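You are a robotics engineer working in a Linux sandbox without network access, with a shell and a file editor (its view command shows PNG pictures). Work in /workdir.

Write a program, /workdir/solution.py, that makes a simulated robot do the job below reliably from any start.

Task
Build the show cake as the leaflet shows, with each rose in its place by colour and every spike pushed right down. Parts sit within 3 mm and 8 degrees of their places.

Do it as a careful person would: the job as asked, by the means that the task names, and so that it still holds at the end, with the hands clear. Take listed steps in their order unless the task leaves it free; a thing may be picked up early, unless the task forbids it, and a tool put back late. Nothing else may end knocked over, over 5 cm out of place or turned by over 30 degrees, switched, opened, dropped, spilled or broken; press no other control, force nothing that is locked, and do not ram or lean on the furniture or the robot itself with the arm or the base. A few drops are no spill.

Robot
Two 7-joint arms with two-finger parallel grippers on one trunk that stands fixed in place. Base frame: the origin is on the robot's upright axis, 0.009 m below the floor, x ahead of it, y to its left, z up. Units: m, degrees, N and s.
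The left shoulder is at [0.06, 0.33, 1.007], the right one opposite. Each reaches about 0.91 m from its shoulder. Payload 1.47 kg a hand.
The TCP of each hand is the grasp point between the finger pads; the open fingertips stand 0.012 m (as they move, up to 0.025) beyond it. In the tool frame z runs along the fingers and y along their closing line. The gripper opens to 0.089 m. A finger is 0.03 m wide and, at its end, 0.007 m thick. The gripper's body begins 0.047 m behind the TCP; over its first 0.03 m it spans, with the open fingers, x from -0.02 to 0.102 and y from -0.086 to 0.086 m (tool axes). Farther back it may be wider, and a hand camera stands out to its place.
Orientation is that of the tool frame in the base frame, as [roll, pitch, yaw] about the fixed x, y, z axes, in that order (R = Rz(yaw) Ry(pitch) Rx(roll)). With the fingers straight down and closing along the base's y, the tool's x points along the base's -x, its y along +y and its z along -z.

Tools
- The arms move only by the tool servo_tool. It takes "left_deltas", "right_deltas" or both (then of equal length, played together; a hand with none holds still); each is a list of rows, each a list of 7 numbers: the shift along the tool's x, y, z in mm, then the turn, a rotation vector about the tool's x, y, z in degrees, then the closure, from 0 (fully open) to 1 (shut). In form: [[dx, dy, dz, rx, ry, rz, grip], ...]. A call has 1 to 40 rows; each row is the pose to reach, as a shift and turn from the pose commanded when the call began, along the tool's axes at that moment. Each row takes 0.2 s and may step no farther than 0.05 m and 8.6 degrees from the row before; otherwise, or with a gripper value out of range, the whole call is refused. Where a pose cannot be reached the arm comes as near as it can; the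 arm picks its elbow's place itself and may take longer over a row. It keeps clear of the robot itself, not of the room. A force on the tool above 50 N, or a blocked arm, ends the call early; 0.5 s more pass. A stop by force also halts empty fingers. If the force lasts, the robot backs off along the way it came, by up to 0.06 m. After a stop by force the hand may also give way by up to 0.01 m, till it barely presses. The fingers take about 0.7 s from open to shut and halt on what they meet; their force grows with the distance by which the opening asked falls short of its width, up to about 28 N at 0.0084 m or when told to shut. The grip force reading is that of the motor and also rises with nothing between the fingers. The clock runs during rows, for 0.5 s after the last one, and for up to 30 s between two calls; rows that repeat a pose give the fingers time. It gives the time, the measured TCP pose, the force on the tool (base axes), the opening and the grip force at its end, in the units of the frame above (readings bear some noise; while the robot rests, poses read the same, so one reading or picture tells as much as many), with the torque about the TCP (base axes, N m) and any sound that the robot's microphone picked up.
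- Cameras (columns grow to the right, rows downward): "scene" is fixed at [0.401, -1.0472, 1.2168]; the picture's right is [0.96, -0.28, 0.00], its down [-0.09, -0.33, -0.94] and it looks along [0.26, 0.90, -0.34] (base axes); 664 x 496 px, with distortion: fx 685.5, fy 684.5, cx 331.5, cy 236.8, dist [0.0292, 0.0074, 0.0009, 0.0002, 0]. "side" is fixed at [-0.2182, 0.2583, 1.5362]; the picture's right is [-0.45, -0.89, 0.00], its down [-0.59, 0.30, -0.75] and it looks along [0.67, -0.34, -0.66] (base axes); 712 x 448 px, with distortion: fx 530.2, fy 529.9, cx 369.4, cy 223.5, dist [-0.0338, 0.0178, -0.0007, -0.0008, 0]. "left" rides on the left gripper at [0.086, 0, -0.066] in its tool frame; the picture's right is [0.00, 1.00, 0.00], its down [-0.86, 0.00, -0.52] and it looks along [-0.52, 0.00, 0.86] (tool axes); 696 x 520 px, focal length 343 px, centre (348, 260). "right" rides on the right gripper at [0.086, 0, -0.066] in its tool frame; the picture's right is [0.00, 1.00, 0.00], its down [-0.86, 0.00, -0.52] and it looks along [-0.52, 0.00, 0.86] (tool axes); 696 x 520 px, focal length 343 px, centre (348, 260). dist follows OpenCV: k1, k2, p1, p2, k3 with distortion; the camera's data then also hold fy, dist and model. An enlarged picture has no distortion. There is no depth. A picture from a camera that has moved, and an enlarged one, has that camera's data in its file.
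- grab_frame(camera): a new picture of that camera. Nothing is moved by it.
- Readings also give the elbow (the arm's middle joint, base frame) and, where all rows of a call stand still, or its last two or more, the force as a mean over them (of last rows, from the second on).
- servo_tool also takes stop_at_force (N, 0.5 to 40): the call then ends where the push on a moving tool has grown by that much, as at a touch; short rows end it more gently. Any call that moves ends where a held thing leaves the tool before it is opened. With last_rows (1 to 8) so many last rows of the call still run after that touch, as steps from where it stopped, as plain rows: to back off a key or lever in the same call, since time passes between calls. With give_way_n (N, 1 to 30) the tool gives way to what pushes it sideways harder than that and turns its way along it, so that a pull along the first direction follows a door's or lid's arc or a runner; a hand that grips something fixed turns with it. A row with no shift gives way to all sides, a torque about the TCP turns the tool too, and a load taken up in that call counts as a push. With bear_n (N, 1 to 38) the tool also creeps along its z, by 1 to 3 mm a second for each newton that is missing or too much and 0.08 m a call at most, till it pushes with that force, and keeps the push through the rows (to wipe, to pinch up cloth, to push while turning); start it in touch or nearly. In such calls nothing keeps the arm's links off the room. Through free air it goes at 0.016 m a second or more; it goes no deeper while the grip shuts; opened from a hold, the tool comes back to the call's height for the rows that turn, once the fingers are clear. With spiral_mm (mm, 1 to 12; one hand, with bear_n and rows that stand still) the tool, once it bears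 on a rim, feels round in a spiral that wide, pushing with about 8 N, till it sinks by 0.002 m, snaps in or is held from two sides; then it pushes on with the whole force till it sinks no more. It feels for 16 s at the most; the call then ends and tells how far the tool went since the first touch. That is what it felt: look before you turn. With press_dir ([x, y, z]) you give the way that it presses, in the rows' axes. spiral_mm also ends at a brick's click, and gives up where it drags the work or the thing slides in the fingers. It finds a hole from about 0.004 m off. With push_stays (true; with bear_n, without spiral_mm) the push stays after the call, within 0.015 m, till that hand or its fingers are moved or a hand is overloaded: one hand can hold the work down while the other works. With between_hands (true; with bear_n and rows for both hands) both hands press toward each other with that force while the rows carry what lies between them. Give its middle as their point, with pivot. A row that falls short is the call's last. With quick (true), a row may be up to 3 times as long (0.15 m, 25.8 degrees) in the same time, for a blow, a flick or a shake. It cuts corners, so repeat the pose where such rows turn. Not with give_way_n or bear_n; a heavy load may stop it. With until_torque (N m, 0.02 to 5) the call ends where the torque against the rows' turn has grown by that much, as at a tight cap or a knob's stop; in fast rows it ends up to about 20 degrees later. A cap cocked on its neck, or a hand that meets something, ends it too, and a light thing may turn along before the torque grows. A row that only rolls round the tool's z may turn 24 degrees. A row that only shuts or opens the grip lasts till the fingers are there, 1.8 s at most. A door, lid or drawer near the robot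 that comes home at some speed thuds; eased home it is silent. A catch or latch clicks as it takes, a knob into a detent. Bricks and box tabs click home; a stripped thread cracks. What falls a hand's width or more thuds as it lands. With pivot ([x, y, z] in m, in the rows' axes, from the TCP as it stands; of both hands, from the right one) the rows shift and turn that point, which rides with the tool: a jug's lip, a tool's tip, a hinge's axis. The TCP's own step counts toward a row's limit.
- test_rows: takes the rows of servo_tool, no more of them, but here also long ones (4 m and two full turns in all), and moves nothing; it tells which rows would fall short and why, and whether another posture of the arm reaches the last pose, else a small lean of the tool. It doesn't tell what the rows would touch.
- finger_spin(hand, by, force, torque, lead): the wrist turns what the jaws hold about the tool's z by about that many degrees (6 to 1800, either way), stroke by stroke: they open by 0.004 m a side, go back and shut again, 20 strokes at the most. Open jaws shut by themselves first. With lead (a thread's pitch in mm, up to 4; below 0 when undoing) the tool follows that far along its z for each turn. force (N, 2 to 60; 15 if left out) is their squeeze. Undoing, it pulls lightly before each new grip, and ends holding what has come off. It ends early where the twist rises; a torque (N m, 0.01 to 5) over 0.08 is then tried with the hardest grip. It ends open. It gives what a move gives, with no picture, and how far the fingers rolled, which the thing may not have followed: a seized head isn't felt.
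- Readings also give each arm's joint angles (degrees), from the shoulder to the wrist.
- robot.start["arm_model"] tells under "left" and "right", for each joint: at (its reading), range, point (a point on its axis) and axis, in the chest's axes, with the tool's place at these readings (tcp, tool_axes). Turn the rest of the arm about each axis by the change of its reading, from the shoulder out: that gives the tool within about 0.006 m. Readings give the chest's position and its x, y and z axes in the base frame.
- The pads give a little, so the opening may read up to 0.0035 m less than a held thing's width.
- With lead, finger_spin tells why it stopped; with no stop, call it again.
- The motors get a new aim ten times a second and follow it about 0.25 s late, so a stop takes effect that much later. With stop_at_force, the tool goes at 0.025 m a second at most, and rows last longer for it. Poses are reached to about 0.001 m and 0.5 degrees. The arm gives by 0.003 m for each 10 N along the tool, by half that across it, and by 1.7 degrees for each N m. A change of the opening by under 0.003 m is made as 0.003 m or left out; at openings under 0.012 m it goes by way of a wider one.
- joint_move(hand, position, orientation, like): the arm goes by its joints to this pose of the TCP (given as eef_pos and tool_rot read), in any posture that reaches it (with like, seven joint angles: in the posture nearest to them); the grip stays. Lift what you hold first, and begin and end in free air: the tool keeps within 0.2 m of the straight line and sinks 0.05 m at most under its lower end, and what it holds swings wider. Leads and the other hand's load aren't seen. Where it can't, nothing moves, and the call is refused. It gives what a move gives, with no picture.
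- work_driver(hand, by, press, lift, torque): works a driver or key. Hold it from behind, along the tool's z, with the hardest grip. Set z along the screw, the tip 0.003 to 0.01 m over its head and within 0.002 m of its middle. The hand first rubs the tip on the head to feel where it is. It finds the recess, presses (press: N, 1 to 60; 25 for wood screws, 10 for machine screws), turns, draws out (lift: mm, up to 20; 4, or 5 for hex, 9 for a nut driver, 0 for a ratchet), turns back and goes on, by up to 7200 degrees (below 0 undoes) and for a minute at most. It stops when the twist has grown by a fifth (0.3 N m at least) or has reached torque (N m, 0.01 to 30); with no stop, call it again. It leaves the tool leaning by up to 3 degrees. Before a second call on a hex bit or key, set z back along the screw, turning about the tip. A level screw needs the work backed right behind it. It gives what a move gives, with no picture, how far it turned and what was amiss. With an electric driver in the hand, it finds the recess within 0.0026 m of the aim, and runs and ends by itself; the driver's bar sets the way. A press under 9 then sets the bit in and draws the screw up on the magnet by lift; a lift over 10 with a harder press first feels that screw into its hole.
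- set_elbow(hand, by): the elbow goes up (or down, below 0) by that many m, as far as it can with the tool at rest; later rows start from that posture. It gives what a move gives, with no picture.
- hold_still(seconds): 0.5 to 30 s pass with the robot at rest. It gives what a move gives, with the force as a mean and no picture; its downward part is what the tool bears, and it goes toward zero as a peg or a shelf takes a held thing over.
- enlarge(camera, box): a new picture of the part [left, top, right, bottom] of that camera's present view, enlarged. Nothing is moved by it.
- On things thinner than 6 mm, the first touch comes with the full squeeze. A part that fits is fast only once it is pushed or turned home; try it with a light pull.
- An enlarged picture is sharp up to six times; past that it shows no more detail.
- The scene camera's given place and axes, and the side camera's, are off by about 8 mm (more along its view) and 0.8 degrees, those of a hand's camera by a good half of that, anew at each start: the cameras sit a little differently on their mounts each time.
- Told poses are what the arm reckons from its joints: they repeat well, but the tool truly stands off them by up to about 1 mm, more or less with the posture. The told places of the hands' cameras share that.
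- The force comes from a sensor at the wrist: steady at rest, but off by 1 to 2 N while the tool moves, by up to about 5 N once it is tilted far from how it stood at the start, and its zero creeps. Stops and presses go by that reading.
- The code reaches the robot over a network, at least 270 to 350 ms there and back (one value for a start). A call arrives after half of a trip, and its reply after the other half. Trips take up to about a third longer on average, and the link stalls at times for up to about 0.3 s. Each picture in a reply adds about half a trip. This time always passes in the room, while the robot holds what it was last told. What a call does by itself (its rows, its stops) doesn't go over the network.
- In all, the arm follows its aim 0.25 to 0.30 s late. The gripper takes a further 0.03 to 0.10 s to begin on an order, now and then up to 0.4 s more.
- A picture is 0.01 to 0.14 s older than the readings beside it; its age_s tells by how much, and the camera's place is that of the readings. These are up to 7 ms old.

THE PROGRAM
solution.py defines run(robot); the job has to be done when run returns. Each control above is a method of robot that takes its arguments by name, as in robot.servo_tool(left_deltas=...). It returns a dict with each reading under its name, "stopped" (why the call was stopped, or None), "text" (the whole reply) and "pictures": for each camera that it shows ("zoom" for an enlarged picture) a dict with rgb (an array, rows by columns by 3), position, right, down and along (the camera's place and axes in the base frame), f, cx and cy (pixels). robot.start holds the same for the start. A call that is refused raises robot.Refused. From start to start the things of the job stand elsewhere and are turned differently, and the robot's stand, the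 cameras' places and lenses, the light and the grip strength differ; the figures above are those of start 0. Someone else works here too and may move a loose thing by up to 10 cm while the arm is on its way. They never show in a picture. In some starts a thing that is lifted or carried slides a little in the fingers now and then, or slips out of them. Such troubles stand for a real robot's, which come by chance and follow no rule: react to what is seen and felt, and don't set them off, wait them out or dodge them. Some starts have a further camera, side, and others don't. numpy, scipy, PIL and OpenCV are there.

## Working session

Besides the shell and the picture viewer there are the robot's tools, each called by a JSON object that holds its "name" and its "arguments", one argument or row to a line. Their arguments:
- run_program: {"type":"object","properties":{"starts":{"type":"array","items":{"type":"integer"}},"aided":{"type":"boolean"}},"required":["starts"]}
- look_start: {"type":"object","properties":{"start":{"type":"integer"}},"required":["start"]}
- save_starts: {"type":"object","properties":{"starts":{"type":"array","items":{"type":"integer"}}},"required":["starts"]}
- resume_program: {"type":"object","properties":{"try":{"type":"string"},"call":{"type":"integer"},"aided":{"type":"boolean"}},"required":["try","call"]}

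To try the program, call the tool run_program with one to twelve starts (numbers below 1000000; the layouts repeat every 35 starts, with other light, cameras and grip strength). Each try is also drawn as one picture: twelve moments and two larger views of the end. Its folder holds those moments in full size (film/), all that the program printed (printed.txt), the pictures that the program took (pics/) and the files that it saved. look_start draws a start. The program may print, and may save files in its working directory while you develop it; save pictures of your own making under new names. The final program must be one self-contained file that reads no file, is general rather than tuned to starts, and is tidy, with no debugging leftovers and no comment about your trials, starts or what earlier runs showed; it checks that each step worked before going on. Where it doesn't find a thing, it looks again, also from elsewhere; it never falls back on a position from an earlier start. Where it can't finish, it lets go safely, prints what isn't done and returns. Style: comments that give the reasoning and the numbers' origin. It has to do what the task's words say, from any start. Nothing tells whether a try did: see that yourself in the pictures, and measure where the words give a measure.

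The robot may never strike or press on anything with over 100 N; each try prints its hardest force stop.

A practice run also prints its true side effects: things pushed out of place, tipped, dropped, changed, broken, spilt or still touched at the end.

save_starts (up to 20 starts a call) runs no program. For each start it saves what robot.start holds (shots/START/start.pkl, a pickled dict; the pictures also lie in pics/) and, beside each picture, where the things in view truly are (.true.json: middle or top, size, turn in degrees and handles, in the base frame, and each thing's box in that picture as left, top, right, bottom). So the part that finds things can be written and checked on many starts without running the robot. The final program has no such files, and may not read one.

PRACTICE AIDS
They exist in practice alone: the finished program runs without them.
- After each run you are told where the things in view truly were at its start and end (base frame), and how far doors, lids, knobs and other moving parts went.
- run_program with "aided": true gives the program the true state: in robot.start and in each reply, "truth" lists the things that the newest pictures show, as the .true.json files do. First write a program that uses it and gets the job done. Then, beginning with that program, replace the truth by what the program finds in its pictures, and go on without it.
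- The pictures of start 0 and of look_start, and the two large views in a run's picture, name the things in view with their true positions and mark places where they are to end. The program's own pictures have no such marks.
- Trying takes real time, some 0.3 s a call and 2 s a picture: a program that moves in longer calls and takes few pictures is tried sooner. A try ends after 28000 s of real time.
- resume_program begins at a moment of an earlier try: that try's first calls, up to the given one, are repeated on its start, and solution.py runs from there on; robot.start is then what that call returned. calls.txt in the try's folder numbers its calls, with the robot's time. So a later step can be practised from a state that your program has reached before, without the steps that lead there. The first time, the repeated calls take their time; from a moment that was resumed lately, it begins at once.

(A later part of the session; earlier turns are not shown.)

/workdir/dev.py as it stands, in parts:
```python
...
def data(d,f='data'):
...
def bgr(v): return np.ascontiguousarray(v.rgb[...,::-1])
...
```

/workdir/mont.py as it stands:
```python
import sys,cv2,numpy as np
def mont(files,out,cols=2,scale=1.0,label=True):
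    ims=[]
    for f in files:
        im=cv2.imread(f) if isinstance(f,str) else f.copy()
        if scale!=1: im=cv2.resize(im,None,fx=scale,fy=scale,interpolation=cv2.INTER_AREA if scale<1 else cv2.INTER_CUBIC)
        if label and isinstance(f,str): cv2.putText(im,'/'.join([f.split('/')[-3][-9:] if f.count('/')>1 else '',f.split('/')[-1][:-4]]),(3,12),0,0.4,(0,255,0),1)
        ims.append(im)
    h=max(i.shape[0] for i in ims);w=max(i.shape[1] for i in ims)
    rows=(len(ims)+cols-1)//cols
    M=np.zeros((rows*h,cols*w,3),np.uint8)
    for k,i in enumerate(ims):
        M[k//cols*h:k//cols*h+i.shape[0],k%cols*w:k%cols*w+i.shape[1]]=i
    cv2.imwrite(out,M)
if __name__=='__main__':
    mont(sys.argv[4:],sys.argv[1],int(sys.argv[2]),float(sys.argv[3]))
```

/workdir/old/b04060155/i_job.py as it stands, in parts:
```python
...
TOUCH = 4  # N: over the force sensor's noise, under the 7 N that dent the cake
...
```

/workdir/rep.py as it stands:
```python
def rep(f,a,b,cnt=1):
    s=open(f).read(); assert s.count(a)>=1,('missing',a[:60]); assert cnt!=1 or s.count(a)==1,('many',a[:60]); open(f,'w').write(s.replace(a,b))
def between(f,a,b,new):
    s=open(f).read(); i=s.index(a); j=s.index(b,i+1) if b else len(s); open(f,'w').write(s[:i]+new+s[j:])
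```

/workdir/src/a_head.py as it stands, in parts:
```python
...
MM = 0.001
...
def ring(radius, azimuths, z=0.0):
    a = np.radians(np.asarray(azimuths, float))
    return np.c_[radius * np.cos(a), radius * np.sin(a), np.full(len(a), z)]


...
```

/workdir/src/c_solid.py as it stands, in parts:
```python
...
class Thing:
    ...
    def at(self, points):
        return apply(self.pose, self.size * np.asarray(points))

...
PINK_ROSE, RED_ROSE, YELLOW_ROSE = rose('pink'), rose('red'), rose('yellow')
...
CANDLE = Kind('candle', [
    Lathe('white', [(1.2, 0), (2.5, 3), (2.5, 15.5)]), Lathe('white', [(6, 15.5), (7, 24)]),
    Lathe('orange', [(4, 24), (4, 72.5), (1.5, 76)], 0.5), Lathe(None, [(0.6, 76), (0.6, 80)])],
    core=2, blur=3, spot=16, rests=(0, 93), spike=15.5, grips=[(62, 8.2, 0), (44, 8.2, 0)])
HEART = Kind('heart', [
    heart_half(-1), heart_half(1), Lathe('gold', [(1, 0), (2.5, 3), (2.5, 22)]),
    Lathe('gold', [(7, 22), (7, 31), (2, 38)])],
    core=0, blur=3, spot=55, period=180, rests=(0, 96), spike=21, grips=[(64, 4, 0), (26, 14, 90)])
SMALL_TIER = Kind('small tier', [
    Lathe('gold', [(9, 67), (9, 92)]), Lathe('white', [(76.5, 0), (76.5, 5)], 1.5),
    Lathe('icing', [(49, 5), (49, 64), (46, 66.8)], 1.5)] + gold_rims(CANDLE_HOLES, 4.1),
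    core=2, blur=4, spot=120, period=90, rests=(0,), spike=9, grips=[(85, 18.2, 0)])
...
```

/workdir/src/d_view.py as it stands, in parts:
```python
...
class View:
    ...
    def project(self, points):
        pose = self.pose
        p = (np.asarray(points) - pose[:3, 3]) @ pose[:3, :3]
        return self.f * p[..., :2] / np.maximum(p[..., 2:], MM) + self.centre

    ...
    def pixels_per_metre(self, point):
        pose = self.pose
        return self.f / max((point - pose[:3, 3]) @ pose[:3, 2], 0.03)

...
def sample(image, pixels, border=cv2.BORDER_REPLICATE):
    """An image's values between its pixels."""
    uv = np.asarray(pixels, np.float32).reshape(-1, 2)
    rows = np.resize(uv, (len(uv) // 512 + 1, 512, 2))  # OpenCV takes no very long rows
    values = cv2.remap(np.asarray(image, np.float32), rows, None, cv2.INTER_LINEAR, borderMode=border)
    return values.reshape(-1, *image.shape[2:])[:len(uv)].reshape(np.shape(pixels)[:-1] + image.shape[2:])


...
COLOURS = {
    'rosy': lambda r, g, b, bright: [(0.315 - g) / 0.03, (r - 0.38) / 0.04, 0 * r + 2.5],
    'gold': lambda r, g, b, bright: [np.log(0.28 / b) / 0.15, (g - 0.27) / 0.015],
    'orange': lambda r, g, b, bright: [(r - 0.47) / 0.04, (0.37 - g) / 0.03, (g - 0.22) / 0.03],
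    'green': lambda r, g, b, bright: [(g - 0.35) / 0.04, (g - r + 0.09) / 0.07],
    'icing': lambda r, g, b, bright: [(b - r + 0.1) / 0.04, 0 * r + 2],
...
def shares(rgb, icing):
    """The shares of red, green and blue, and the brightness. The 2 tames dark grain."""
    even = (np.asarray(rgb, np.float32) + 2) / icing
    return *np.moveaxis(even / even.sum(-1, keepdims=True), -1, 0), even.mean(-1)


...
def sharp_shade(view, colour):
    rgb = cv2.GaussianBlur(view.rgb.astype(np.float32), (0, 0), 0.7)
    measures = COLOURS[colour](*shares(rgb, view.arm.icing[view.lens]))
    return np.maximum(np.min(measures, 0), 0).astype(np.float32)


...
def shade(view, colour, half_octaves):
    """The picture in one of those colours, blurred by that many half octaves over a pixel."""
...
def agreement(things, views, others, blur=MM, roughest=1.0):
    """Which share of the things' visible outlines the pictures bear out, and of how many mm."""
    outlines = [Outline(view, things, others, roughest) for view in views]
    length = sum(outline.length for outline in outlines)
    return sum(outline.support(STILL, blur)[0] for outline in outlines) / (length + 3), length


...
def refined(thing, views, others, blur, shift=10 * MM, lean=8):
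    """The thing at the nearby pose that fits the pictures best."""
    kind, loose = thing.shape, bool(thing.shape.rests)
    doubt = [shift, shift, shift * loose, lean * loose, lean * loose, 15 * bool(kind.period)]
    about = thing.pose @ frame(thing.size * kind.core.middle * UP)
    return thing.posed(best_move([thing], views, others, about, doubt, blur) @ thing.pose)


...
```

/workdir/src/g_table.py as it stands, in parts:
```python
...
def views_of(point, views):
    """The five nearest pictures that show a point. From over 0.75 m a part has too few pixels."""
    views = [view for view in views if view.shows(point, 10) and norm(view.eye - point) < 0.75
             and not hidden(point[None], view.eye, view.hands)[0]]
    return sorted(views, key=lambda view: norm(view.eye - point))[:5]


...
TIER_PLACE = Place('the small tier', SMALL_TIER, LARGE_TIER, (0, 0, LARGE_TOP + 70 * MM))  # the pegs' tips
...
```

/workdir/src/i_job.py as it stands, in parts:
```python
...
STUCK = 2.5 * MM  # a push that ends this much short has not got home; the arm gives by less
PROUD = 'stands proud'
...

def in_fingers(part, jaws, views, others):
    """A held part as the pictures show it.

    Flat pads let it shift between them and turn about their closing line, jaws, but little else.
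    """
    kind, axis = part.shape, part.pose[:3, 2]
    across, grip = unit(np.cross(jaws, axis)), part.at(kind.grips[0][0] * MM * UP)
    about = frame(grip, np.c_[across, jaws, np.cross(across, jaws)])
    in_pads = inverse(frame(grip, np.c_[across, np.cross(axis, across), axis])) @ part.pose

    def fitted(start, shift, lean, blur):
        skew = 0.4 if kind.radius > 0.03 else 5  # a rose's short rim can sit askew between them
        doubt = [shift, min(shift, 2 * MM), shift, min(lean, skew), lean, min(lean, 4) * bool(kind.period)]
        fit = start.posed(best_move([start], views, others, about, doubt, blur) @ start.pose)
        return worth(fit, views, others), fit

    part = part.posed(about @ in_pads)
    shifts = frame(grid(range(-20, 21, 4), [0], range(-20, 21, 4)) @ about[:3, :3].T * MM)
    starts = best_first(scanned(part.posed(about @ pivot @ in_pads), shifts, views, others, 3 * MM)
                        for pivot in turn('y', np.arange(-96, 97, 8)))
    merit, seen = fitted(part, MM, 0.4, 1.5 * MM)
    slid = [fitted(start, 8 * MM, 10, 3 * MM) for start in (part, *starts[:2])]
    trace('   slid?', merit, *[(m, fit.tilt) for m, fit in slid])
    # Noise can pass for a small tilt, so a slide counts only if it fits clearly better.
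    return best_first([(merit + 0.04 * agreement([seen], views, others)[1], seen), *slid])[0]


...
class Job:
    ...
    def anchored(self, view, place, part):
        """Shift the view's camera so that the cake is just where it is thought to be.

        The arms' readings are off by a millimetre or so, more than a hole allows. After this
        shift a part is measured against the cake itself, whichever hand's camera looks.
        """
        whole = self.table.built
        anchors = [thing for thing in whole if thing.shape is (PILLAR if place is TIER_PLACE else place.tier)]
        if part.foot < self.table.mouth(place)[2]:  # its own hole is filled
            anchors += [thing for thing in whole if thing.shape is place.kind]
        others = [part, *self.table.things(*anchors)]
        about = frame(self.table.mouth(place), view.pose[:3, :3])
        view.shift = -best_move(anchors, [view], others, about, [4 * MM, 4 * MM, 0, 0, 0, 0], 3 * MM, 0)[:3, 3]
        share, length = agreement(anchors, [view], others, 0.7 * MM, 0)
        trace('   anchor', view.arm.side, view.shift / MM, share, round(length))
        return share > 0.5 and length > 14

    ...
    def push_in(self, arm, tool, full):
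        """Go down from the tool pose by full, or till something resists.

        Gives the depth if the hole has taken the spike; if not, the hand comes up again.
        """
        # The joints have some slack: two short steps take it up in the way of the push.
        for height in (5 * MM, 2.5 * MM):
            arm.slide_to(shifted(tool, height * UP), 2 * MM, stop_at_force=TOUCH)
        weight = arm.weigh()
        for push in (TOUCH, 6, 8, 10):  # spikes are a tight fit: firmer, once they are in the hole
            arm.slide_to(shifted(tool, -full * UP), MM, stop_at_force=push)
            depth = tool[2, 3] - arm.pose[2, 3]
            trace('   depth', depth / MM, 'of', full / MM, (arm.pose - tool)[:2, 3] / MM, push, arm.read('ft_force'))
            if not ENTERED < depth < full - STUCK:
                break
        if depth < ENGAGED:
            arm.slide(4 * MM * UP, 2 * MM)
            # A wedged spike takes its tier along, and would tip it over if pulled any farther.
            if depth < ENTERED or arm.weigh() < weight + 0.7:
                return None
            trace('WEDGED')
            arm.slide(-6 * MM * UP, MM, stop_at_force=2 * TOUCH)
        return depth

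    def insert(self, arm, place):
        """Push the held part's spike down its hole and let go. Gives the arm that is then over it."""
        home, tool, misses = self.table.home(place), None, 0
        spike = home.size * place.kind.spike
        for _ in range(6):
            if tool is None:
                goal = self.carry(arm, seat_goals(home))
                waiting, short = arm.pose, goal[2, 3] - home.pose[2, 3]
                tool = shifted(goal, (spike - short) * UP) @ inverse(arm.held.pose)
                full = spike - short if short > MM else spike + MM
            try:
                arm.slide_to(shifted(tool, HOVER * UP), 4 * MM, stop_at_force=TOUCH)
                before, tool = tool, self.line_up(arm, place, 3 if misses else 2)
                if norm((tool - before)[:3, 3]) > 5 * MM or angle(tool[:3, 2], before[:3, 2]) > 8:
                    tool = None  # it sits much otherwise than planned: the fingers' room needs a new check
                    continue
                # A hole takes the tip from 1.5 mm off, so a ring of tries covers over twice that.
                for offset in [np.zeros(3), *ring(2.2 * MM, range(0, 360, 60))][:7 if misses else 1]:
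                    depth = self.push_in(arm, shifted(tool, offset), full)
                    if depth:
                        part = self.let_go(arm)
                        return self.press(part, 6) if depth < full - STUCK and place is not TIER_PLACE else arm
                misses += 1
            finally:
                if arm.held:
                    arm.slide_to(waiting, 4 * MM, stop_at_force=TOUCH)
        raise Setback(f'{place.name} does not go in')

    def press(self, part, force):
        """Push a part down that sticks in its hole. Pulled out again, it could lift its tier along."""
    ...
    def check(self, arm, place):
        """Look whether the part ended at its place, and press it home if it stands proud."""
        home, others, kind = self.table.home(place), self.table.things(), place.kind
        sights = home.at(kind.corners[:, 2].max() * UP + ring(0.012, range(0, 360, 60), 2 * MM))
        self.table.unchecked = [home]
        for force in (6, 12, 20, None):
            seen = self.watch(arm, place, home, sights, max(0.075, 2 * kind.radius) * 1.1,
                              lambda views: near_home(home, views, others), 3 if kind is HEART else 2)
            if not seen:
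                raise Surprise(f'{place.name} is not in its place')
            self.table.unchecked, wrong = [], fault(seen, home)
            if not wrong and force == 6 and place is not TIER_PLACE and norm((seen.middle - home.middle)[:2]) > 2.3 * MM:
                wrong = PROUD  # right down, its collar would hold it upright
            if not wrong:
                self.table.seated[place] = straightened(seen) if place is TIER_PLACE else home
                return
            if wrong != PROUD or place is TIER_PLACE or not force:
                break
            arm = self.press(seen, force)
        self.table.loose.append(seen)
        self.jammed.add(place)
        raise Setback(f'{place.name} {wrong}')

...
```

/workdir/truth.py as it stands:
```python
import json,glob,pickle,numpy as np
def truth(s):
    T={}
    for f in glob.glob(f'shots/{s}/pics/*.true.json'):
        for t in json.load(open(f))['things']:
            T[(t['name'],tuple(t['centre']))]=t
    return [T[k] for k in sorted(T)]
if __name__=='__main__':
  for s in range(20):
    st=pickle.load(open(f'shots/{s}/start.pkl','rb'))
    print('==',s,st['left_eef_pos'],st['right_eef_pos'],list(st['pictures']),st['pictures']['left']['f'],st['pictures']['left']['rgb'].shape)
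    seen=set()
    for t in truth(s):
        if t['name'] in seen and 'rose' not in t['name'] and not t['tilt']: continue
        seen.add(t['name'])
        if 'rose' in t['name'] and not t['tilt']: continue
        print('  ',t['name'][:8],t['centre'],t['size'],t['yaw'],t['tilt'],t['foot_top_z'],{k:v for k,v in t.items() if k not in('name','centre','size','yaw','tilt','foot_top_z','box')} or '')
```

```bash
cd /workdir && cat > t4.py <<'EOF'
from dev import *
D=data('runs/023_start86','d114_survey');p=np.array([.465,-.17,.742])
rows=[[],[],[]]
for v in views_of(p,D['views']):
    c=v.project(p);h=.04*v.pixels_per_metre(p);k=120/h
    M=np.float32([[k,0,120-c[0]*k],[0,k,120-c[1]*k]])
    w=lambda im:cv2.warpAffine(im,M,(240,240),flags=cv2.INTER_CUBIC)
    g=lambda x:cv2.cvtColor(np.uint8(np.clip(x,0,255)),cv2.COLOR_GRAY2BGR)
    rows[0].append(w(bgr(v)));rows[1].append(w(g(sharp_shade(v,'rosy')*100)))
    r,gr,b,br=shares(cv2.GaussianBlur(v.rgb.astype(np.float32),(0,0),.7),v.arm.icing[v.lens])
    rows[2].append(w(g(128+(b-gr)*1500)))
    for q in (c,c+[h*.9,0],c-[h*.9,0]): print(np.array([sample(x,q) for x in (r,gr,b,br)]),end=' ')
    print()
cv2.imwrite('v/a.jpg',np.vstack([np.hstack(r) for r in rows]))
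EOF
python3 t4.py
```

```text
[0.353 0.431 0.215 0.343] [0.526 0.264 0.21  0.485] [0.535 0.262 0.204 0.465] 
[0.359 0.408 0.233 0.341] [0.509 0.267 0.224 0.487] [0.495 0.271 0.234 0.521] 
[0.35  0.437 0.213 0.33 ] [0.517 0.27  0.214 0.51 ] [0.523 0.265 0.211 0.523] 
[0.39  0.385 0.225 0.266] [0.503 0.271 0.226 0.519] [0.499 0.275 0.226 0.547] 
[0.381 0.397 0.221 0.277] [0.526 0.264 0.21  0.402] [0.511 0.271 0.218 0.47 ] 
```

View /workdir/v/a.jpg

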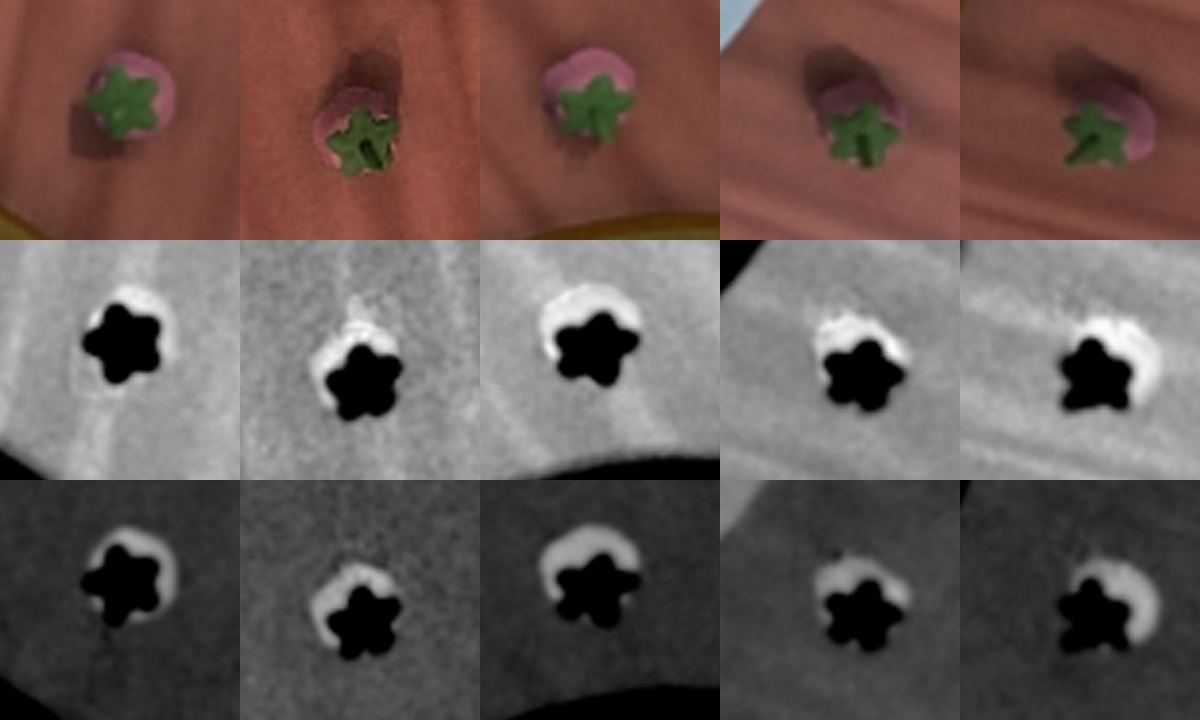

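{"name": "save_starts", "arguments": {
  "starts": [1050,1051,1052,1053,1054,1055,1056,1057,1058,1059,1060,1061,1062,1063,1064,1065,1066,1067,1068,1069]
}}

```text
shots/1050: start.pkl, pics/000_scene.true.json, pics/000_right.true.json, pics/000_left.true.json, pics/000_side.true.json
shots/1051: start.pkl, pics/000_scene.true.json, pics/000_right.true.json, pics/000_left.true.json, pics/000_side.true.json
shots/1052: start.pkl, pics/000_scene.true.json, pics/000_right.true.json, pics/000_left.true.json, pics/000_side.true.json
shots/1053: start.pkl, pics/000_scene.true.json, pics/000_right.true.json, pics/000_left.true.json, pics/000_side.true.json
shots/1054: start.pkl, pics/000_scene.true.json, pics/000_right.true.json, pics/000_left.true.json, pics/000_side.true.json
shots/1055: start.pkl, pics/000_scene.true.json, pics/000_right.true.json, pics/000_left.true.json, pics/000_side.true.json
shots/1056: start.pkl, pics/000_scene.true.json, pics/000_right.true.json, pics/000_left.true.json, pics/000_side.true.json
shots/1057: start.pkl, pics/000_scene.true.json, pics/000_right.true.json, pics/000_left.true.json, pics/000_side.true.json
shots/1058: start.pkl, pics/000_scene.true.json, pics/000_right.true.json, pics/000_left.true.json, pics/000_side.true.json
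shots/1059: start.pkl, pics/000_scene.true.json, pics/000_right.true.json, pics/000_left.true.json, pics/000_side.true.json
shots/1060: start.pkl, pics/000_scene.true.json, pics/000_right.true.json, pics/000_left.true.json, pics/000_side.true.json
shots/1061: start.pkl, pics/000_scene.true.json, pics/000_right.true.json, pics/000_left.true.json, pics/000_side.true.json
shots/1062: start.pkl, pics/000_scene.true.json, pics/000_right.true.json, pics/000_left.true.json, pics/000_side.true.json
shots/1063: start.pkl, pics/000_scene.true.json, pics/000_right.true.json, pics/000_left.true.json, pics/000_side.true.json
shots/1064: start.pkl, pics/000_scene.true.json, pics/000_right.true.json, pics/000_left.true.json, pics/000_side.true.json
shots/1065: start.pkl, pics/000_scene.true.json, pics/000_right.true.json, pics/000_left.true.json, pics/000_side.true.json
shots/1066: start.pkl, pics/000_scene.true.json, pics/000_right.true.json, pics/000_left.true.json, pics/000_side.true.json
shots/1067: start.pkl, pics/000_scene.true.json, pics/000_right.true.json, pics/000_left.true.json, pics/000_side.true.json
shots/1068: start.pkl, pics/000_scene.true.json, pics/000_right.true.json, pics/000_left.true.json, pics/000_side.true.json
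shots/1069: start.pkl, pics/000_scene.true.json, pics/000_right.true.json, pics/000_left.true.json, pics/000_side.true.json
```

```bash
cd /workdir && ls shots | tr '\n' ' '; ls shots/1050 shots/1050/pics
```

```text
0 1 10 1050 1051 1052 1053 1054 1055 1056 1057 1058 1059 1060 1061 1062 1063 1064 1065 1066 1067 1068 1069 11 12 13 14 15 16 17 18 19 2 3 4 5 6 7 8 9 shots/1050:
pics
start.pkl

shots/1050/pics:
000_left.json
000_left.png
000_left.true.json
000_right.json
000_right.png
000_right.true.json
000_scene.json
000_scene.png
000_scene.true.json
000_side.json
000_side.png
000_side.true.json
```

{"name": "save_starts", "arguments": {
  "starts": [1085,1086,1087,1088,1089,1090,1091,1092,1093,1094,1095,1096,1097,1098,1099,1100,1101,1102,1103,1104]
}}

```text
shots/1085: start.pkl, pics/000_scene.true.json, pics/000_right.true.json, pics/000_left.true.json, pics/000_side.true.json
shots/1086: start.pkl, pics/000_scene.true.json, pics/000_right.true.json, pics/000_left.true.json, pics/000_side.true.json
shots/1087: start.pkl, pics/000_scene.true.json, pics/000_right.true.json, pics/000_left.true.json, pics/000_side.true.json
shots/1088: start.pkl, pics/000_scene.true.json, pics/000_right.true.json, pics/000_left.true.json, pics/000_side.true.json
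shots/1089: start.pkl, pics/000_scene.true.json, pics/000_right.true.json, pics/000_left.true.json, pics/000_side.true.json
shots/1090: start.pkl, pics/000_scene.true.json, pics/000_right.true.json, pics/000_left.true.json, pics/000_side.true.json
shots/1091: start.pkl, pics/000_scene.true.json, pics/000_right.true.json, pics/000_left.true.json, pics/000_side.true.json
shots/1092: start.pkl, pics/000_scene.true.json, pics/000_right.true.json, pics/000_left.true.json, pics/000_side.true.json
shots/1093: start.pkl, pics/000_scene.true.json, pics/000_right.true.json, pics/000_left.true.json, pics/000_side.true.json
shots/1094: start.pkl, pics/000_scene.true.json, pics/000_right.true.json, pics/000_left.true.json, pics/000_side.true.json
shots/1095: start.pkl, pics/000_scene.true.json, pics/000_right.true.json, pics/000_left.true.json, pics/000_side.true.json
shots/1096: start.pkl, pics/000_scene.true.json, pics/000_right.true.json, pics/000_left.true.json, pics/000_side.true.json
shots/1097: start.pkl, pics/000_scene.true.json, pics/000_right.true.json, pics/000_left.true.json, pics/000_side.true.json
shots/1098: start.pkl, pics/000_scene.true.json, pics/000_right.true.json, pics/000_left.true.json, pics/000_side.true.json
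shots/1099: start.pkl, pics/000_scene.true.json, pics/000_right.true.json, pics/000_left.true.json, pics/000_side.true.json
shots/1100: start.pkl, pics/000_scene.true.json, pics/000_right.true.json, pics/000_left.true.json, pics/000_side.true.json
shots/1101: start.pkl, pics/000_scene.true.json, pics/000_right.true.json, pics/000_left.true.json, pics/000_side.true.json
shots/1102: start.pkl, pics/000_scene.true.json, pics/000_right.true.json, pics/000_left.true.json, pics/000_side.true.json
shots/1103: start.pkl, pics/000_scene.true.json, pics/000_right.true.json, pics/000_left.true.json, pics/000_side.true.json
shots/1104: start.pkl, pics/000_scene.true.json, pics/000_right.true.json, pics/000_left.true.json, pics/000_side.true.json
```

{"name": "save_starts", "arguments": {
  "starts": [1120,1121,1122,1123,1124,1125,1126,1127,1128,1129,1130,1131,1132,1133,1134,1135,1136,1137,1138,1139]
}}

```text
shots/1120: start.pkl, pics/000_scene.true.json, pics/000_right.true.json, pics/000_left.true.json, pics/000_side.true.json
shots/1121: start.pkl, pics/000_scene.true.json, pics/000_right.true.json, pics/000_left.true.json, pics/000_side.true.json
shots/1122: start.pkl, pics/000_scene.true.json, pics/000_right.true.json, pics/000_left.true.json, pics/000_side.true.json
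shots/1123: start.pkl, pics/000_scene.true.json, pics/000_right.true.json, pics/000_left.true.json, pics/000_side.true.json
shots/1124: start.pkl, pics/000_scene.true.json, pics/000_right.true.json, pics/000_left.true.json, pics/000_side.true.json
shots/1125: start.pkl, pics/000_scene.true.json, pics/000_right.true.json, pics/000_left.true.json, pics/000_side.true.json
shots/1126: start.pkl, pics/000_scene.true.json, pics/000_right.true.json, pics/000_left.true.json, pics/000_side.true.json
shots/1127: start.pkl, pics/000_scene.true.json, pics/000_right.true.json, pics/000_left.true.json, pics/000_side.true.json
shots/1128: start.pkl, pics/000_scene.true.json, pics/000_right.true.json, pics/000_left.true.json, pics/000_side.true.json
shots/1129: start.pkl, pics/000_scene.true.json, pics/000_right.true.json, pics/000_left.true.json, pics/000_side.true.json
shots/1130: start.pkl, pics/000_scene.true.json, pics/000_right.true.json, pics/000_left.true.json, pics/000_side.true.json
shots/1131: start.pkl, pics/000_scene.true.json, pics/000_right.true.json, pics/000_left.true.json, pics/000_side.true.json
shots/1132: start.pkl, pics/000_scene.true.json, pics/000_right.true.json, pics/000_left.true.json, pics/000_side.true.json
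shots/1133: start.pkl, pics/000_scene.true.json, pics/000_right.true.json, pics/000_left.true.json, pics/000_side.true.json
shots/1134: start.pkl, pics/000_scene.true.json, pics/000_right.true.json, pics/000_left.true.json, pics/000_side.true.json
shots/1135: start.pkl, pics/000_scene.true.json, pics/000_right.true.json, pics/000_left.true.json, pics/000_side.true.json
shots/1136: start.pkl, pics/000_scene.true.json, pics/000_right.true.json, pics/000_left.true.json, pics/000_side.true.json
shots/1137: start.pkl, pics/000_scene.true.json, pics/000_right.true.json, pics/000_left.true.json, pics/000_side.true.json
shots/1138: start.pkl, pics/000_scene.true.json, pics/000_right.true.json, pics/000_left.true.json, pics/000_side.true.json
shots/1139: start.pkl, pics/000_scene.true.json, pics/000_right.true.json, pics/000_left.true.json, pics/000_side.true.json
```

{"name": "save_starts", "arguments": {
  "starts": [1155,1156,1157,1158,1159,1160,1161,1162,1163,1164,1165,1166,1167,1168,1169,1170,1171,1172,1173,1174]
}}

```text
shots/1155: start.pkl, pics/000_scene.true.json, pics/000_right.true.json, pics/000_left.true.json, pics/000_side.true.json
shots/1156: start.pkl, pics/000_scene.true.json, pics/000_right.true.json, pics/000_left.true.json, pics/000_side.true.json
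shots/1157: start.pkl, pics/000_scene.true.json, pics/000_right.true.json, pics/000_left.true.json, pics/000_side.true.json
shots/1158: start.pkl, pics/000_scene.true.json, pics/000_right.true.json, pics/000_left.true.json, pics/000_side.true.json
shots/1159: start.pkl, pics/000_scene.true.json, pics/000_right.true.json, pics/000_left.true.json, pics/000_side.true.json
shots/1160: start.pkl, pics/000_scene.true.json, pics/000_right.true.json, pics/000_left.true.json, pics/000_side.true.json
shots/1161: start.pkl, pics/000_scene.true.json, pics/000_right.true.json, pics/000_left.true.json, pics/000_side.true.json
shots/1162: start.pkl, pics/000_scene.true.json, pics/000_right.true.json, pics/000_left.true.json, pics/000_side.true.json
shots/1163: start.pkl, pics/000_scene.true.json, pics/000_right.true.json, pics/000_left.true.json, pics/000_side.true.json
shots/1164: start.pkl, pics/000_scene.true.json, pics/000_right.true.json, pics/000_left.true.json, pics/000_side.true.json
shots/1165: start.pkl, pics/000_scene.true.json, pics/000_right.true.json, pics/000_left.true.json, pics/000_side.true.json
shots/1166: start.pkl, pics/000_scene.true.json, pics/000_right.true.json, pics/000_left.true.json, pics/000_side.true.json
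shots/1167: start.pkl, pics/000_scene.true.json, pics/000_right.true.json, pics/000_left.true.json, pics/000_side.true.json
shots/1168: start.pkl, pics/000_scene.true.json, pics/000_right.true.json, pics/000_left.true.json, pics/000_side.true.json
shots/1169: start.pkl, pics/000_scene.true.json, pics/000_right.true.json, pics/000_left.true.json, pics/000_side.true.json
shots/1170: start.pkl, pics/000_scene.true.json, pics/000_right.true.json, pics/000_left.true.json, pics/000_side.true.json
shots/1171: start.pkl, pics/000_scene.true.json, pics/000_right.true.json, pics/000_left.true.json, pics/000_side.true.json
shots/1172: start.pkl, pics/000_scene.true.json, pics/000_right.true.json, pics/000_left.true.json, pics/000_side.true.json
shots/1173: start.pkl, pics/000_scene.true.json, pics/000_right.true.json, pics/000_left.true.json, pics/000_side.true.json
shots/1174: start.pkl, pics/000_scene.true.json, pics/000_right.true.json, pics/000_left.true.json, pics/000_side.true.json
```

```bash
cd /workdir && python3 - <<'EOF'
import cv2,glob,json,numpy as np
from mont import mont
ims=[]
for n in sorted(int(d.split('/')[1]) for d in glob.glob('shots/1???')):
    im=cv2.imread(f'shots/{n}/pics/000_side.png');T=json.load(open(f'shots/{n}/pics/000_side.true.json'))
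    T=T if isinstance(T,list) else T['things']
    t=[t for t in T if 'large' in t['name']]
    if n==1050: print(T[0])
    k=[k for k in T[0] if 'box' in k][0]
    b=t[0][k] if t else [350,220,350,220]
    c=((b[0]+b[2])/2,(b[1]+b[3])/2)
    im=cv2.resize(cv2.getRectSubPix(im,(260,200),c),(130,100),interpolation=cv2.INTER_AREA)
    cv2.putText(im,str(n),(2,11),0,.4,(0,255,0));ims.append(im)
mont(ims,'v/a.jpg',10)
EOF
```

```text
{'name': 'large cake tier', 'centre': [0.553, 0.007, 0.783], 'size': [0.287, 0.287, 0.088], 'yaw': -75.0, 'tilt': 0, 'foot_top_z': [0.739, 0.827], 'box': [289, 179, 398, 279]}
```

View /workdir/v/a.jpg

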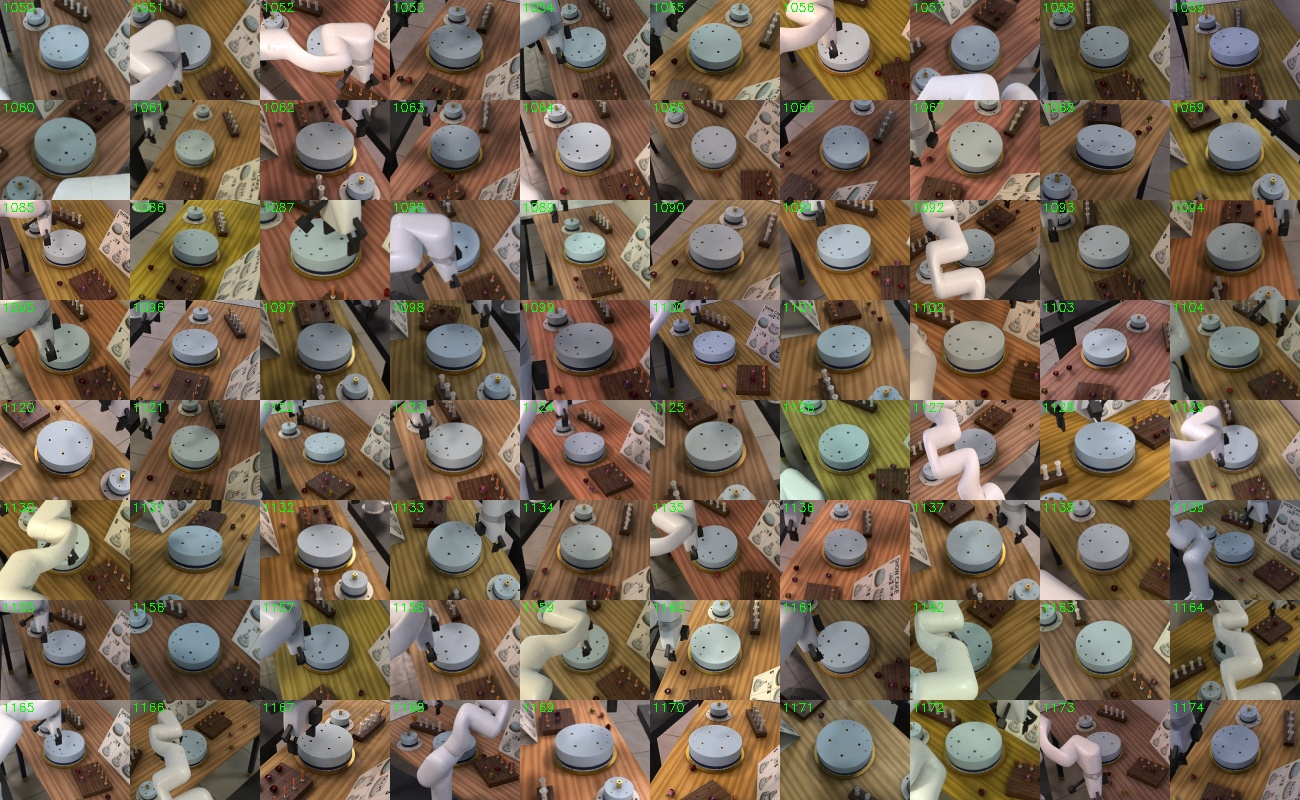

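```bash
cd /workdir && cat > t4.py <<'EOF'
from dev import *
import random
P=collections.defaultdict(list)
for d in sorted(glob.glob('runs/01[5-7]_*')+glob.glob('runs/023_*')):
    for f in sorted(glob.glob(d+'/d*_inspect.pkl')):
        D=data(d,os.path.basename(f)[:-4]);t=D['things'][0];v=D['views'][0]
        if t.shape in (SMALL_TIER,) or agreement([t],[v],D['others'])[0]<.5: continue
        h=t.shape.core.half*.55
        c=t.at(t.shape.core.middle+np.random.uniform(-1,1,(12,3))*h)
        rgb=cv2.GaussianBlur(v.rgb.astype(np.float32),(0,0),1.5)
        P[t.shape.name].append(np.array(shares(sample(rgb,v.project(c)),v.arm.icing[v.lens])).T)
T={}
for n in sorted(int(d.split('/')[1]) for d in glob.glob('shots/1???')):
    p=pickle.load(open(f'shots/{n}/start.pkl','rb'))['pictures']['side'];t=[t for t in json.load(open(f'shots/{n}/pics/000_side.true.json')) if 'large' in t['name']]
    if not t: continue
    c=np.array(t[0]['centre']);A=np.array([p['right'],p['down'],p['along']])
    def col(q):
        q=(q-p['position'])@A.T;return sample(p['rgb'],q[:,:2]/q[:,2:]*p['f']+[p['cx'],p['cy']])
    ic=col(c+ring(.035,range(0,360,10),.044));ic=np.median(ic,0)
    tb=np.array(shares(col(c+np.r_[ring(.17,range(-140,-60,3),-.044),ring(.19,range(70,120,3),-.044)]),ic)).T
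    tb=tb[(tb[:,2]<.29)&(tb[:,3]>.25)]
    if len(tb): T[n]=np.median(tb,0)
pickle.dump(({k:np.concatenate(v) for k,v in P.items()},T),open('v/cols.pkl','wb'))
EOF
timeout 550 python3 t4.py; cat > t5.py <<'EOF'
import pickle,cv2,numpy as np
P,T=pickle.load(open('v/cols.pkl','rb'))
im=np.full((800,1300,3),255,np.uint8)
xy=lambda r,g:(int((r-.3)*2000),int(800-(g-.05)*2000))
for r in np.arange(.3,.95,.05): cv2.line(im,xy(r,0),xy(r,1),(220,)*3);cv2.putText(im,'%.2f'%r,xy(r,.055),0,.4,0)
for g in np.arange(.05,.5,.05): cv2.line(im,xy(0,g),xy(1,g),(220,)*3);cv2.putText(im,'%.2f'%g,xy(.3,g),0,.4,0)
C={'pink rose':(200,100,255),'red rose':(0,0,180),'yellow rose':(0,210,210),'candle':(0,120,255),'heart':(0,120,120),'pillar':(150,150,150)}
for k,v in P.items():
    for p in v: cv2.circle(im,xy(*p[:2]),1,C[k],-1)
for n,p in T.items(): cv2.circle(im,xy(*p[:2]),3,(255,0,0),-1);(n in(1103,1099,1124,1136,1094,1056,1086,1126,1172,1128,1173)) and cv2.putText(im,str(n),xy(*p[:2]),0,.4,0)
cv2.circle(im,xy(.52,.267),5,(0,160,0),-1)
cv2.line(im,xy(1/3,1/3),xy(1,0),0)
cv2.imwrite('v/a.png',im)
EOF
python3 t5.py
```

```text
Traceback (most recent call last):
  File "/workdir/t4.py", line 14, in <module>
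    p=pickle.load(open(f'shots/{n}/start.pkl','rb'))['pictures']['side'];t=[t for t in json.load(open(f'shots/{n}/pics/000_side.true.json')) if 'large' in t['name']]
                                                                                                                                                           ~^^^^^^^^
TypeError: string indices must be integers, not 'str'
Traceback (most recent call last):
  File "/workdir/t5.py", line 2, in <module>
    P,T=pickle.load(open('v/cols.pkl','rb'))
                    ~~~~^^^^^^^^^^^^^^^^^^^
FileNotFoundError: [Errno 2] No such file or directory: 'v/cols.pkl'
```

View /workdir/v/a.png

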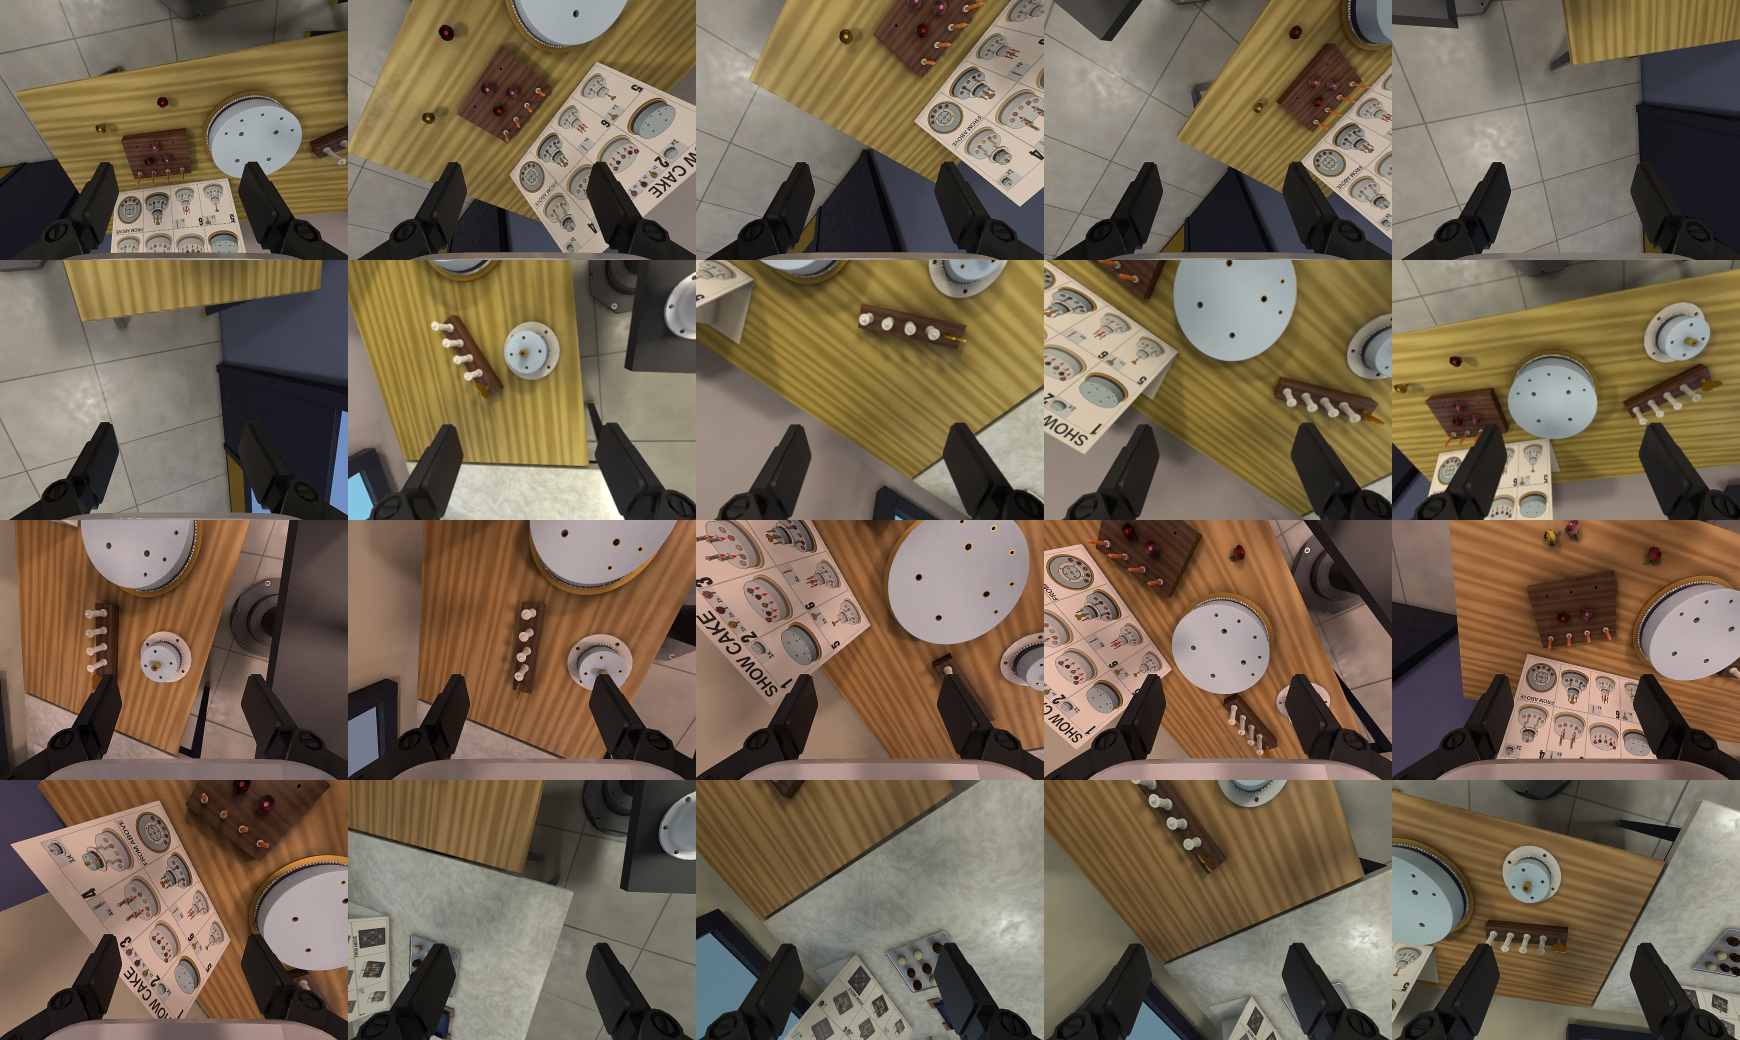

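```bash
cd /workdir && sed -i "s/000_side.true.json')) if 'large'/000_side.true.json'))['things'] if 'large'/" t4.py && timeout 550 python3 t4.py && python3 t5.py
```

```text
(no output)
```

View /workdir/v/a.png

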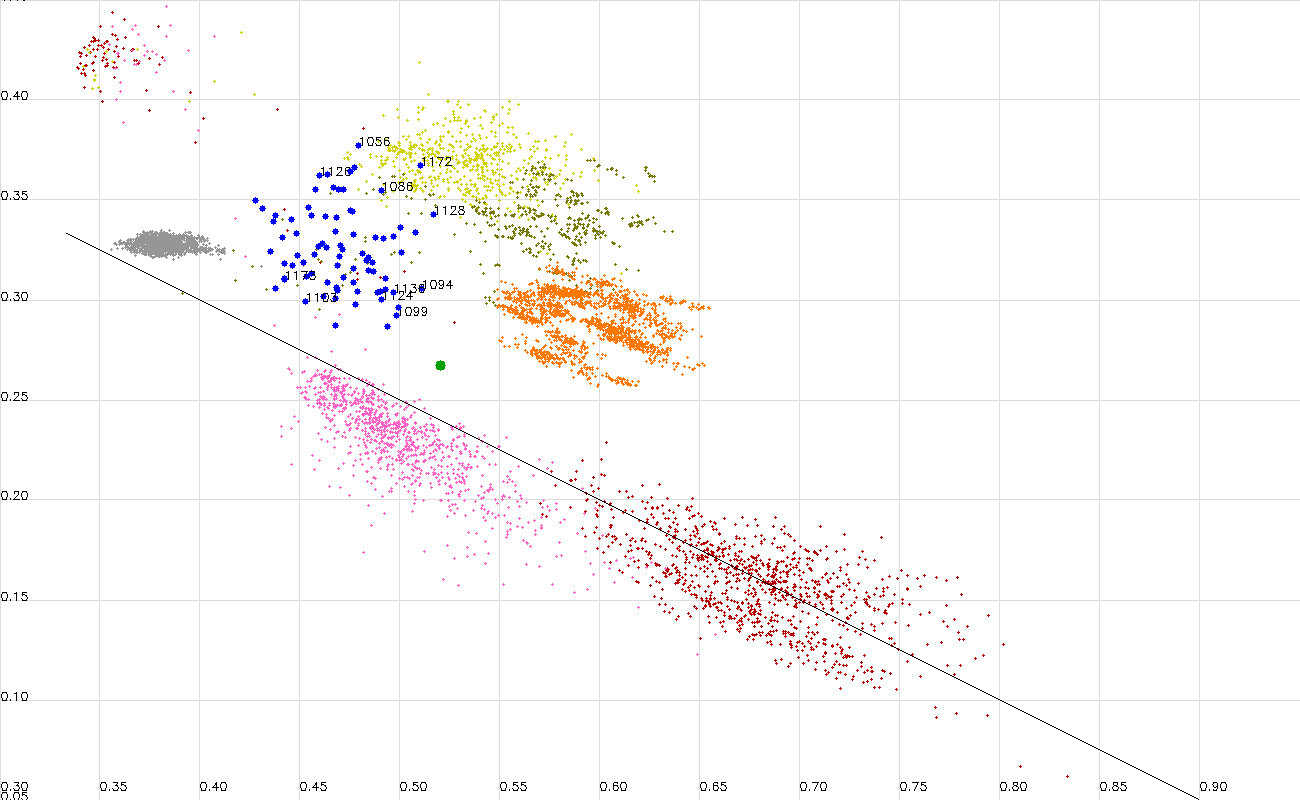

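```bash
cd /workdir && python3 - <<'EOF'
import glob,re,collections
for f in sorted(glob.glob('runs/023_*/log.txt')):
    out=[];cur=[]
    for l in open(f):
        if l.startswith('held'):
            k=re.match(r'held @\d+ ([a-z ]+?) [lr]:',l).group(1).split()[-1][0]; cur.append('|'+k)
        m=re.match(r'   depth (\S+) of (\S+) \[.*?\] (\d+)',l)
        if m: cur.append('%.0f/%.0f'%(float(m[1]),float(m[2])) if m[3]=='4' else '>%.0f'%float(m[1]))
        if l.startswith(('pressed','WEDGED')): cur.append(l[0].upper())
        if l.startswith('check'):
            if len(cur)>2: out.append(' '.join(cur))
            cur=[]
    print(f[9:16],' ; '.join(out))
EOF
grep -h "^check.*small tier" runs/023_*/log.txt | cut -c1-120
```

```text
start70 |r 12/16 >12 >12 >16 ; |c 9/17 >14 ; |c 9/17 >13 >16 ; |c 10/17 >13 >16
start71 |r 11/15 >11 >14 ; |c 8/15 >12 >15 ; |c 3/15 >11 >15
start81 |c 3/16 >13 >16
start82 |r |r 11/16 >11 >11 >11 P ; |c 9/17 >13 >16
start83 |r 14/22 >14 >14 >14 P ; |c 3/17 >14 >17
start84 |c 14/17 >14 >17 ; |c 3/17 >14 >16
start85 |r 16/22 >19 >20 ; |c 4/17 >13 >16
start86 |r 11/15 >11 >12 >14 ; |r 12/15 >12 >12 >14 ; |r 11/15 >11 >11 >13
start87 |r 14/21 >14 >15 >18 P ; |r |r 21/21 ; |c 0/17 |c -1/17 -0/17 16/17
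start88 |r 10/15 >10 >10 >10 P ; |c 9/16 >13 >15
check @386 small tier l:0.80/447 r:0.65/439 [0.0 1.4 0.8] 0.22 -0.26
check @391 small tier l:0.73/427 r:0.62/428 [0.1 0.8 -0.4] 0.84 -0.64
check @474 small tier r:0.69/438 r:0.66/415 [-0.0 0.3 -1.7] 0.62 -0.48
check @421 small tier r:0.69/448 r:0.52/410 [1.1 0.1 0.2] 0.97 -0.43
check @415 small tier r:0.67/444 r:0.67/434 [0.6 0.6 0.4] 0.82 -0.34
check @407 small tier r:0.66/436 r:0.64/389 [0.9 1.1 -1.7] 1.06 1.05
check @459 small tier r:0.73/459 r:0.71/455 [-0.5 -0.3 -0.1] 0.71 -0.35
check @472 small tier r:0.74/422 l:0.67/450 [0.4 0.2 0.1] 0.53 0.82
check @408 small tier r:0.69/429 r:0.72/435 [0.4 0.0 -0.6] 0.50 0.99
```

```bash
cd /workdir && cat > e1.py <<'EOF'
from rep import *
f='src/i_job.py'
rep(f,"for push in (TOUCH, 6, 8, 10):","for push in (TOUCH, 6, 8):")
rep(f,"return self.press(part, 6) if depth < full - STUCK and place is not TIER_PLACE else arm","return self.press(part, 6) if depth < full - STUCK and can_be_pressed(part) else arm")
rep(f,"if wrong != PROUD or place is TIER_PLACE or not force:","if wrong != PROUD or not force or not can_be_pressed(seen):")
rep(f,"anchors += [thing for thing in whole if thing.shape is place.kind]","anchors += [thing for thing in whole if thing.shape in (place.kind, CANDLE)]")
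rep(f,'''def in_fingers(''','''def can_be_pressed(part):
    """The small tier would tip, and the heart's thin edge could wedge between the fingertips."""
    return part.shape not in (SMALL_TIER, HEART)


def in_fingers(''')
f='src/d_view.py'
rep(f,"[(0.315 - g) / 0.03, (r - 0.38) / 0.04, 0 * r + 2.5]","[(0.465 - g - 0.35 * r) / 0.026, (r - 0.38) / 0.04, 0 * r + 2.5]")
EOF
python3 e1.py; cat > t4.py <<'EOF'
from dev import *
import dev
old=lambda r, g, b, bright: [(0.315 - g) / 0.03, (r - 0.38) / 0.04, 0 * r + 2.5]
new=COLOURS['rosy']
for d in sorted(glob.glob('runs/023_*')):
  R=collections.defaultdict(list)
  for f in sorted(glob.glob(d+'/d*_inspect.pkl')+glob.glob(d+'/d*_held.pkl')+glob.glob(d+'/d*_check.pkl')):
    if int(os.path.basename(f)[1:4])>300: continue
    D=data(d,os.path.basename(f)[:-4]);t=D['things'][0]
    if t.shape not in (PINK_ROSE,RED_ROSE): continue
    row=[]
    for m in (old,new):
        COLOURS['rosy']=m;sharp_shade.cache_clear();shade.cache_clear()
        u=refined(t,D['views'],D['others'],2*MM);row+=[agreement([u],D['views'],D['others'])[0]]
    R[f.split('_')[-1][:4]+t.shape.name[0]].append(row)
  print(d[9:],*['%s %.2f>%.2f'%(k,*np.mean(v,0)) for k,v in sorted(R.items())],flush=True)
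EOF
timeout 550 python3 t4.py
```

```text
start70 checp 0.72>0.70 checr 0.72>0.72 heldp 0.62>0.60 heldr 0.71>0.71 inspp 0.62>0.65 inspr 0.63>0.67
start71 checp 0.64>0.63 checr 0.71>0.71 heldp 0.68>0.67 heldr 0.67>0.65 inspp 0.64>0.64 inspr 0.67>0.68
start81 checp 0.68>0.68 checr 0.71>0.71 heldp 0.69>0.68 heldr 0.71>0.71 inspp 0.67>0.67 inspr 0.67>0.69
start82 checp 0.66>0.66 checr 0.71>0.71 heldp 0.71>0.68 heldr 0.70>0.68 inspp 0.66>0.68 inspr 0.62>0.66
start83 checp 0.68>0.66 checr 0.68>0.66 heldp 0.65>0.63 heldr 0.70>0.67 inspp 0.62>0.62 inspr 0.67>0.66
start84 checp 0.70>0.66 checr 0.72>0.66 heldp 0.60>0.56 heldr 0.72>0.64 inspp 0.69>0.68 inspr 0.69>0.64
start85 checp 0.67>0.66 checr 0.72>0.70 heldp 0.65>0.64 heldr 0.75>0.72 inspp 0.63>0.67 inspr 0.48>0.51
start86 checp 0.65>0.64 checr 0.70>0.65 heldp 0.67>0.62 heldr 0.64>0.59 inspp 0.56>0.58 inspr 0.65>0.62
start87 checp 0.70>0.68 checr 0.75>0.75 heldp 0.67>0.66 heldr 0.71>0.70 inspp 0.66>0.68 inspr 0.68>0.71
start88 checp 0.71>0.69 checr 0.69>0.68 heldp 0.72>0.70 heldr 0.67>0.65 inspp 0.66>0.66 inspr 0.66>0.68
```

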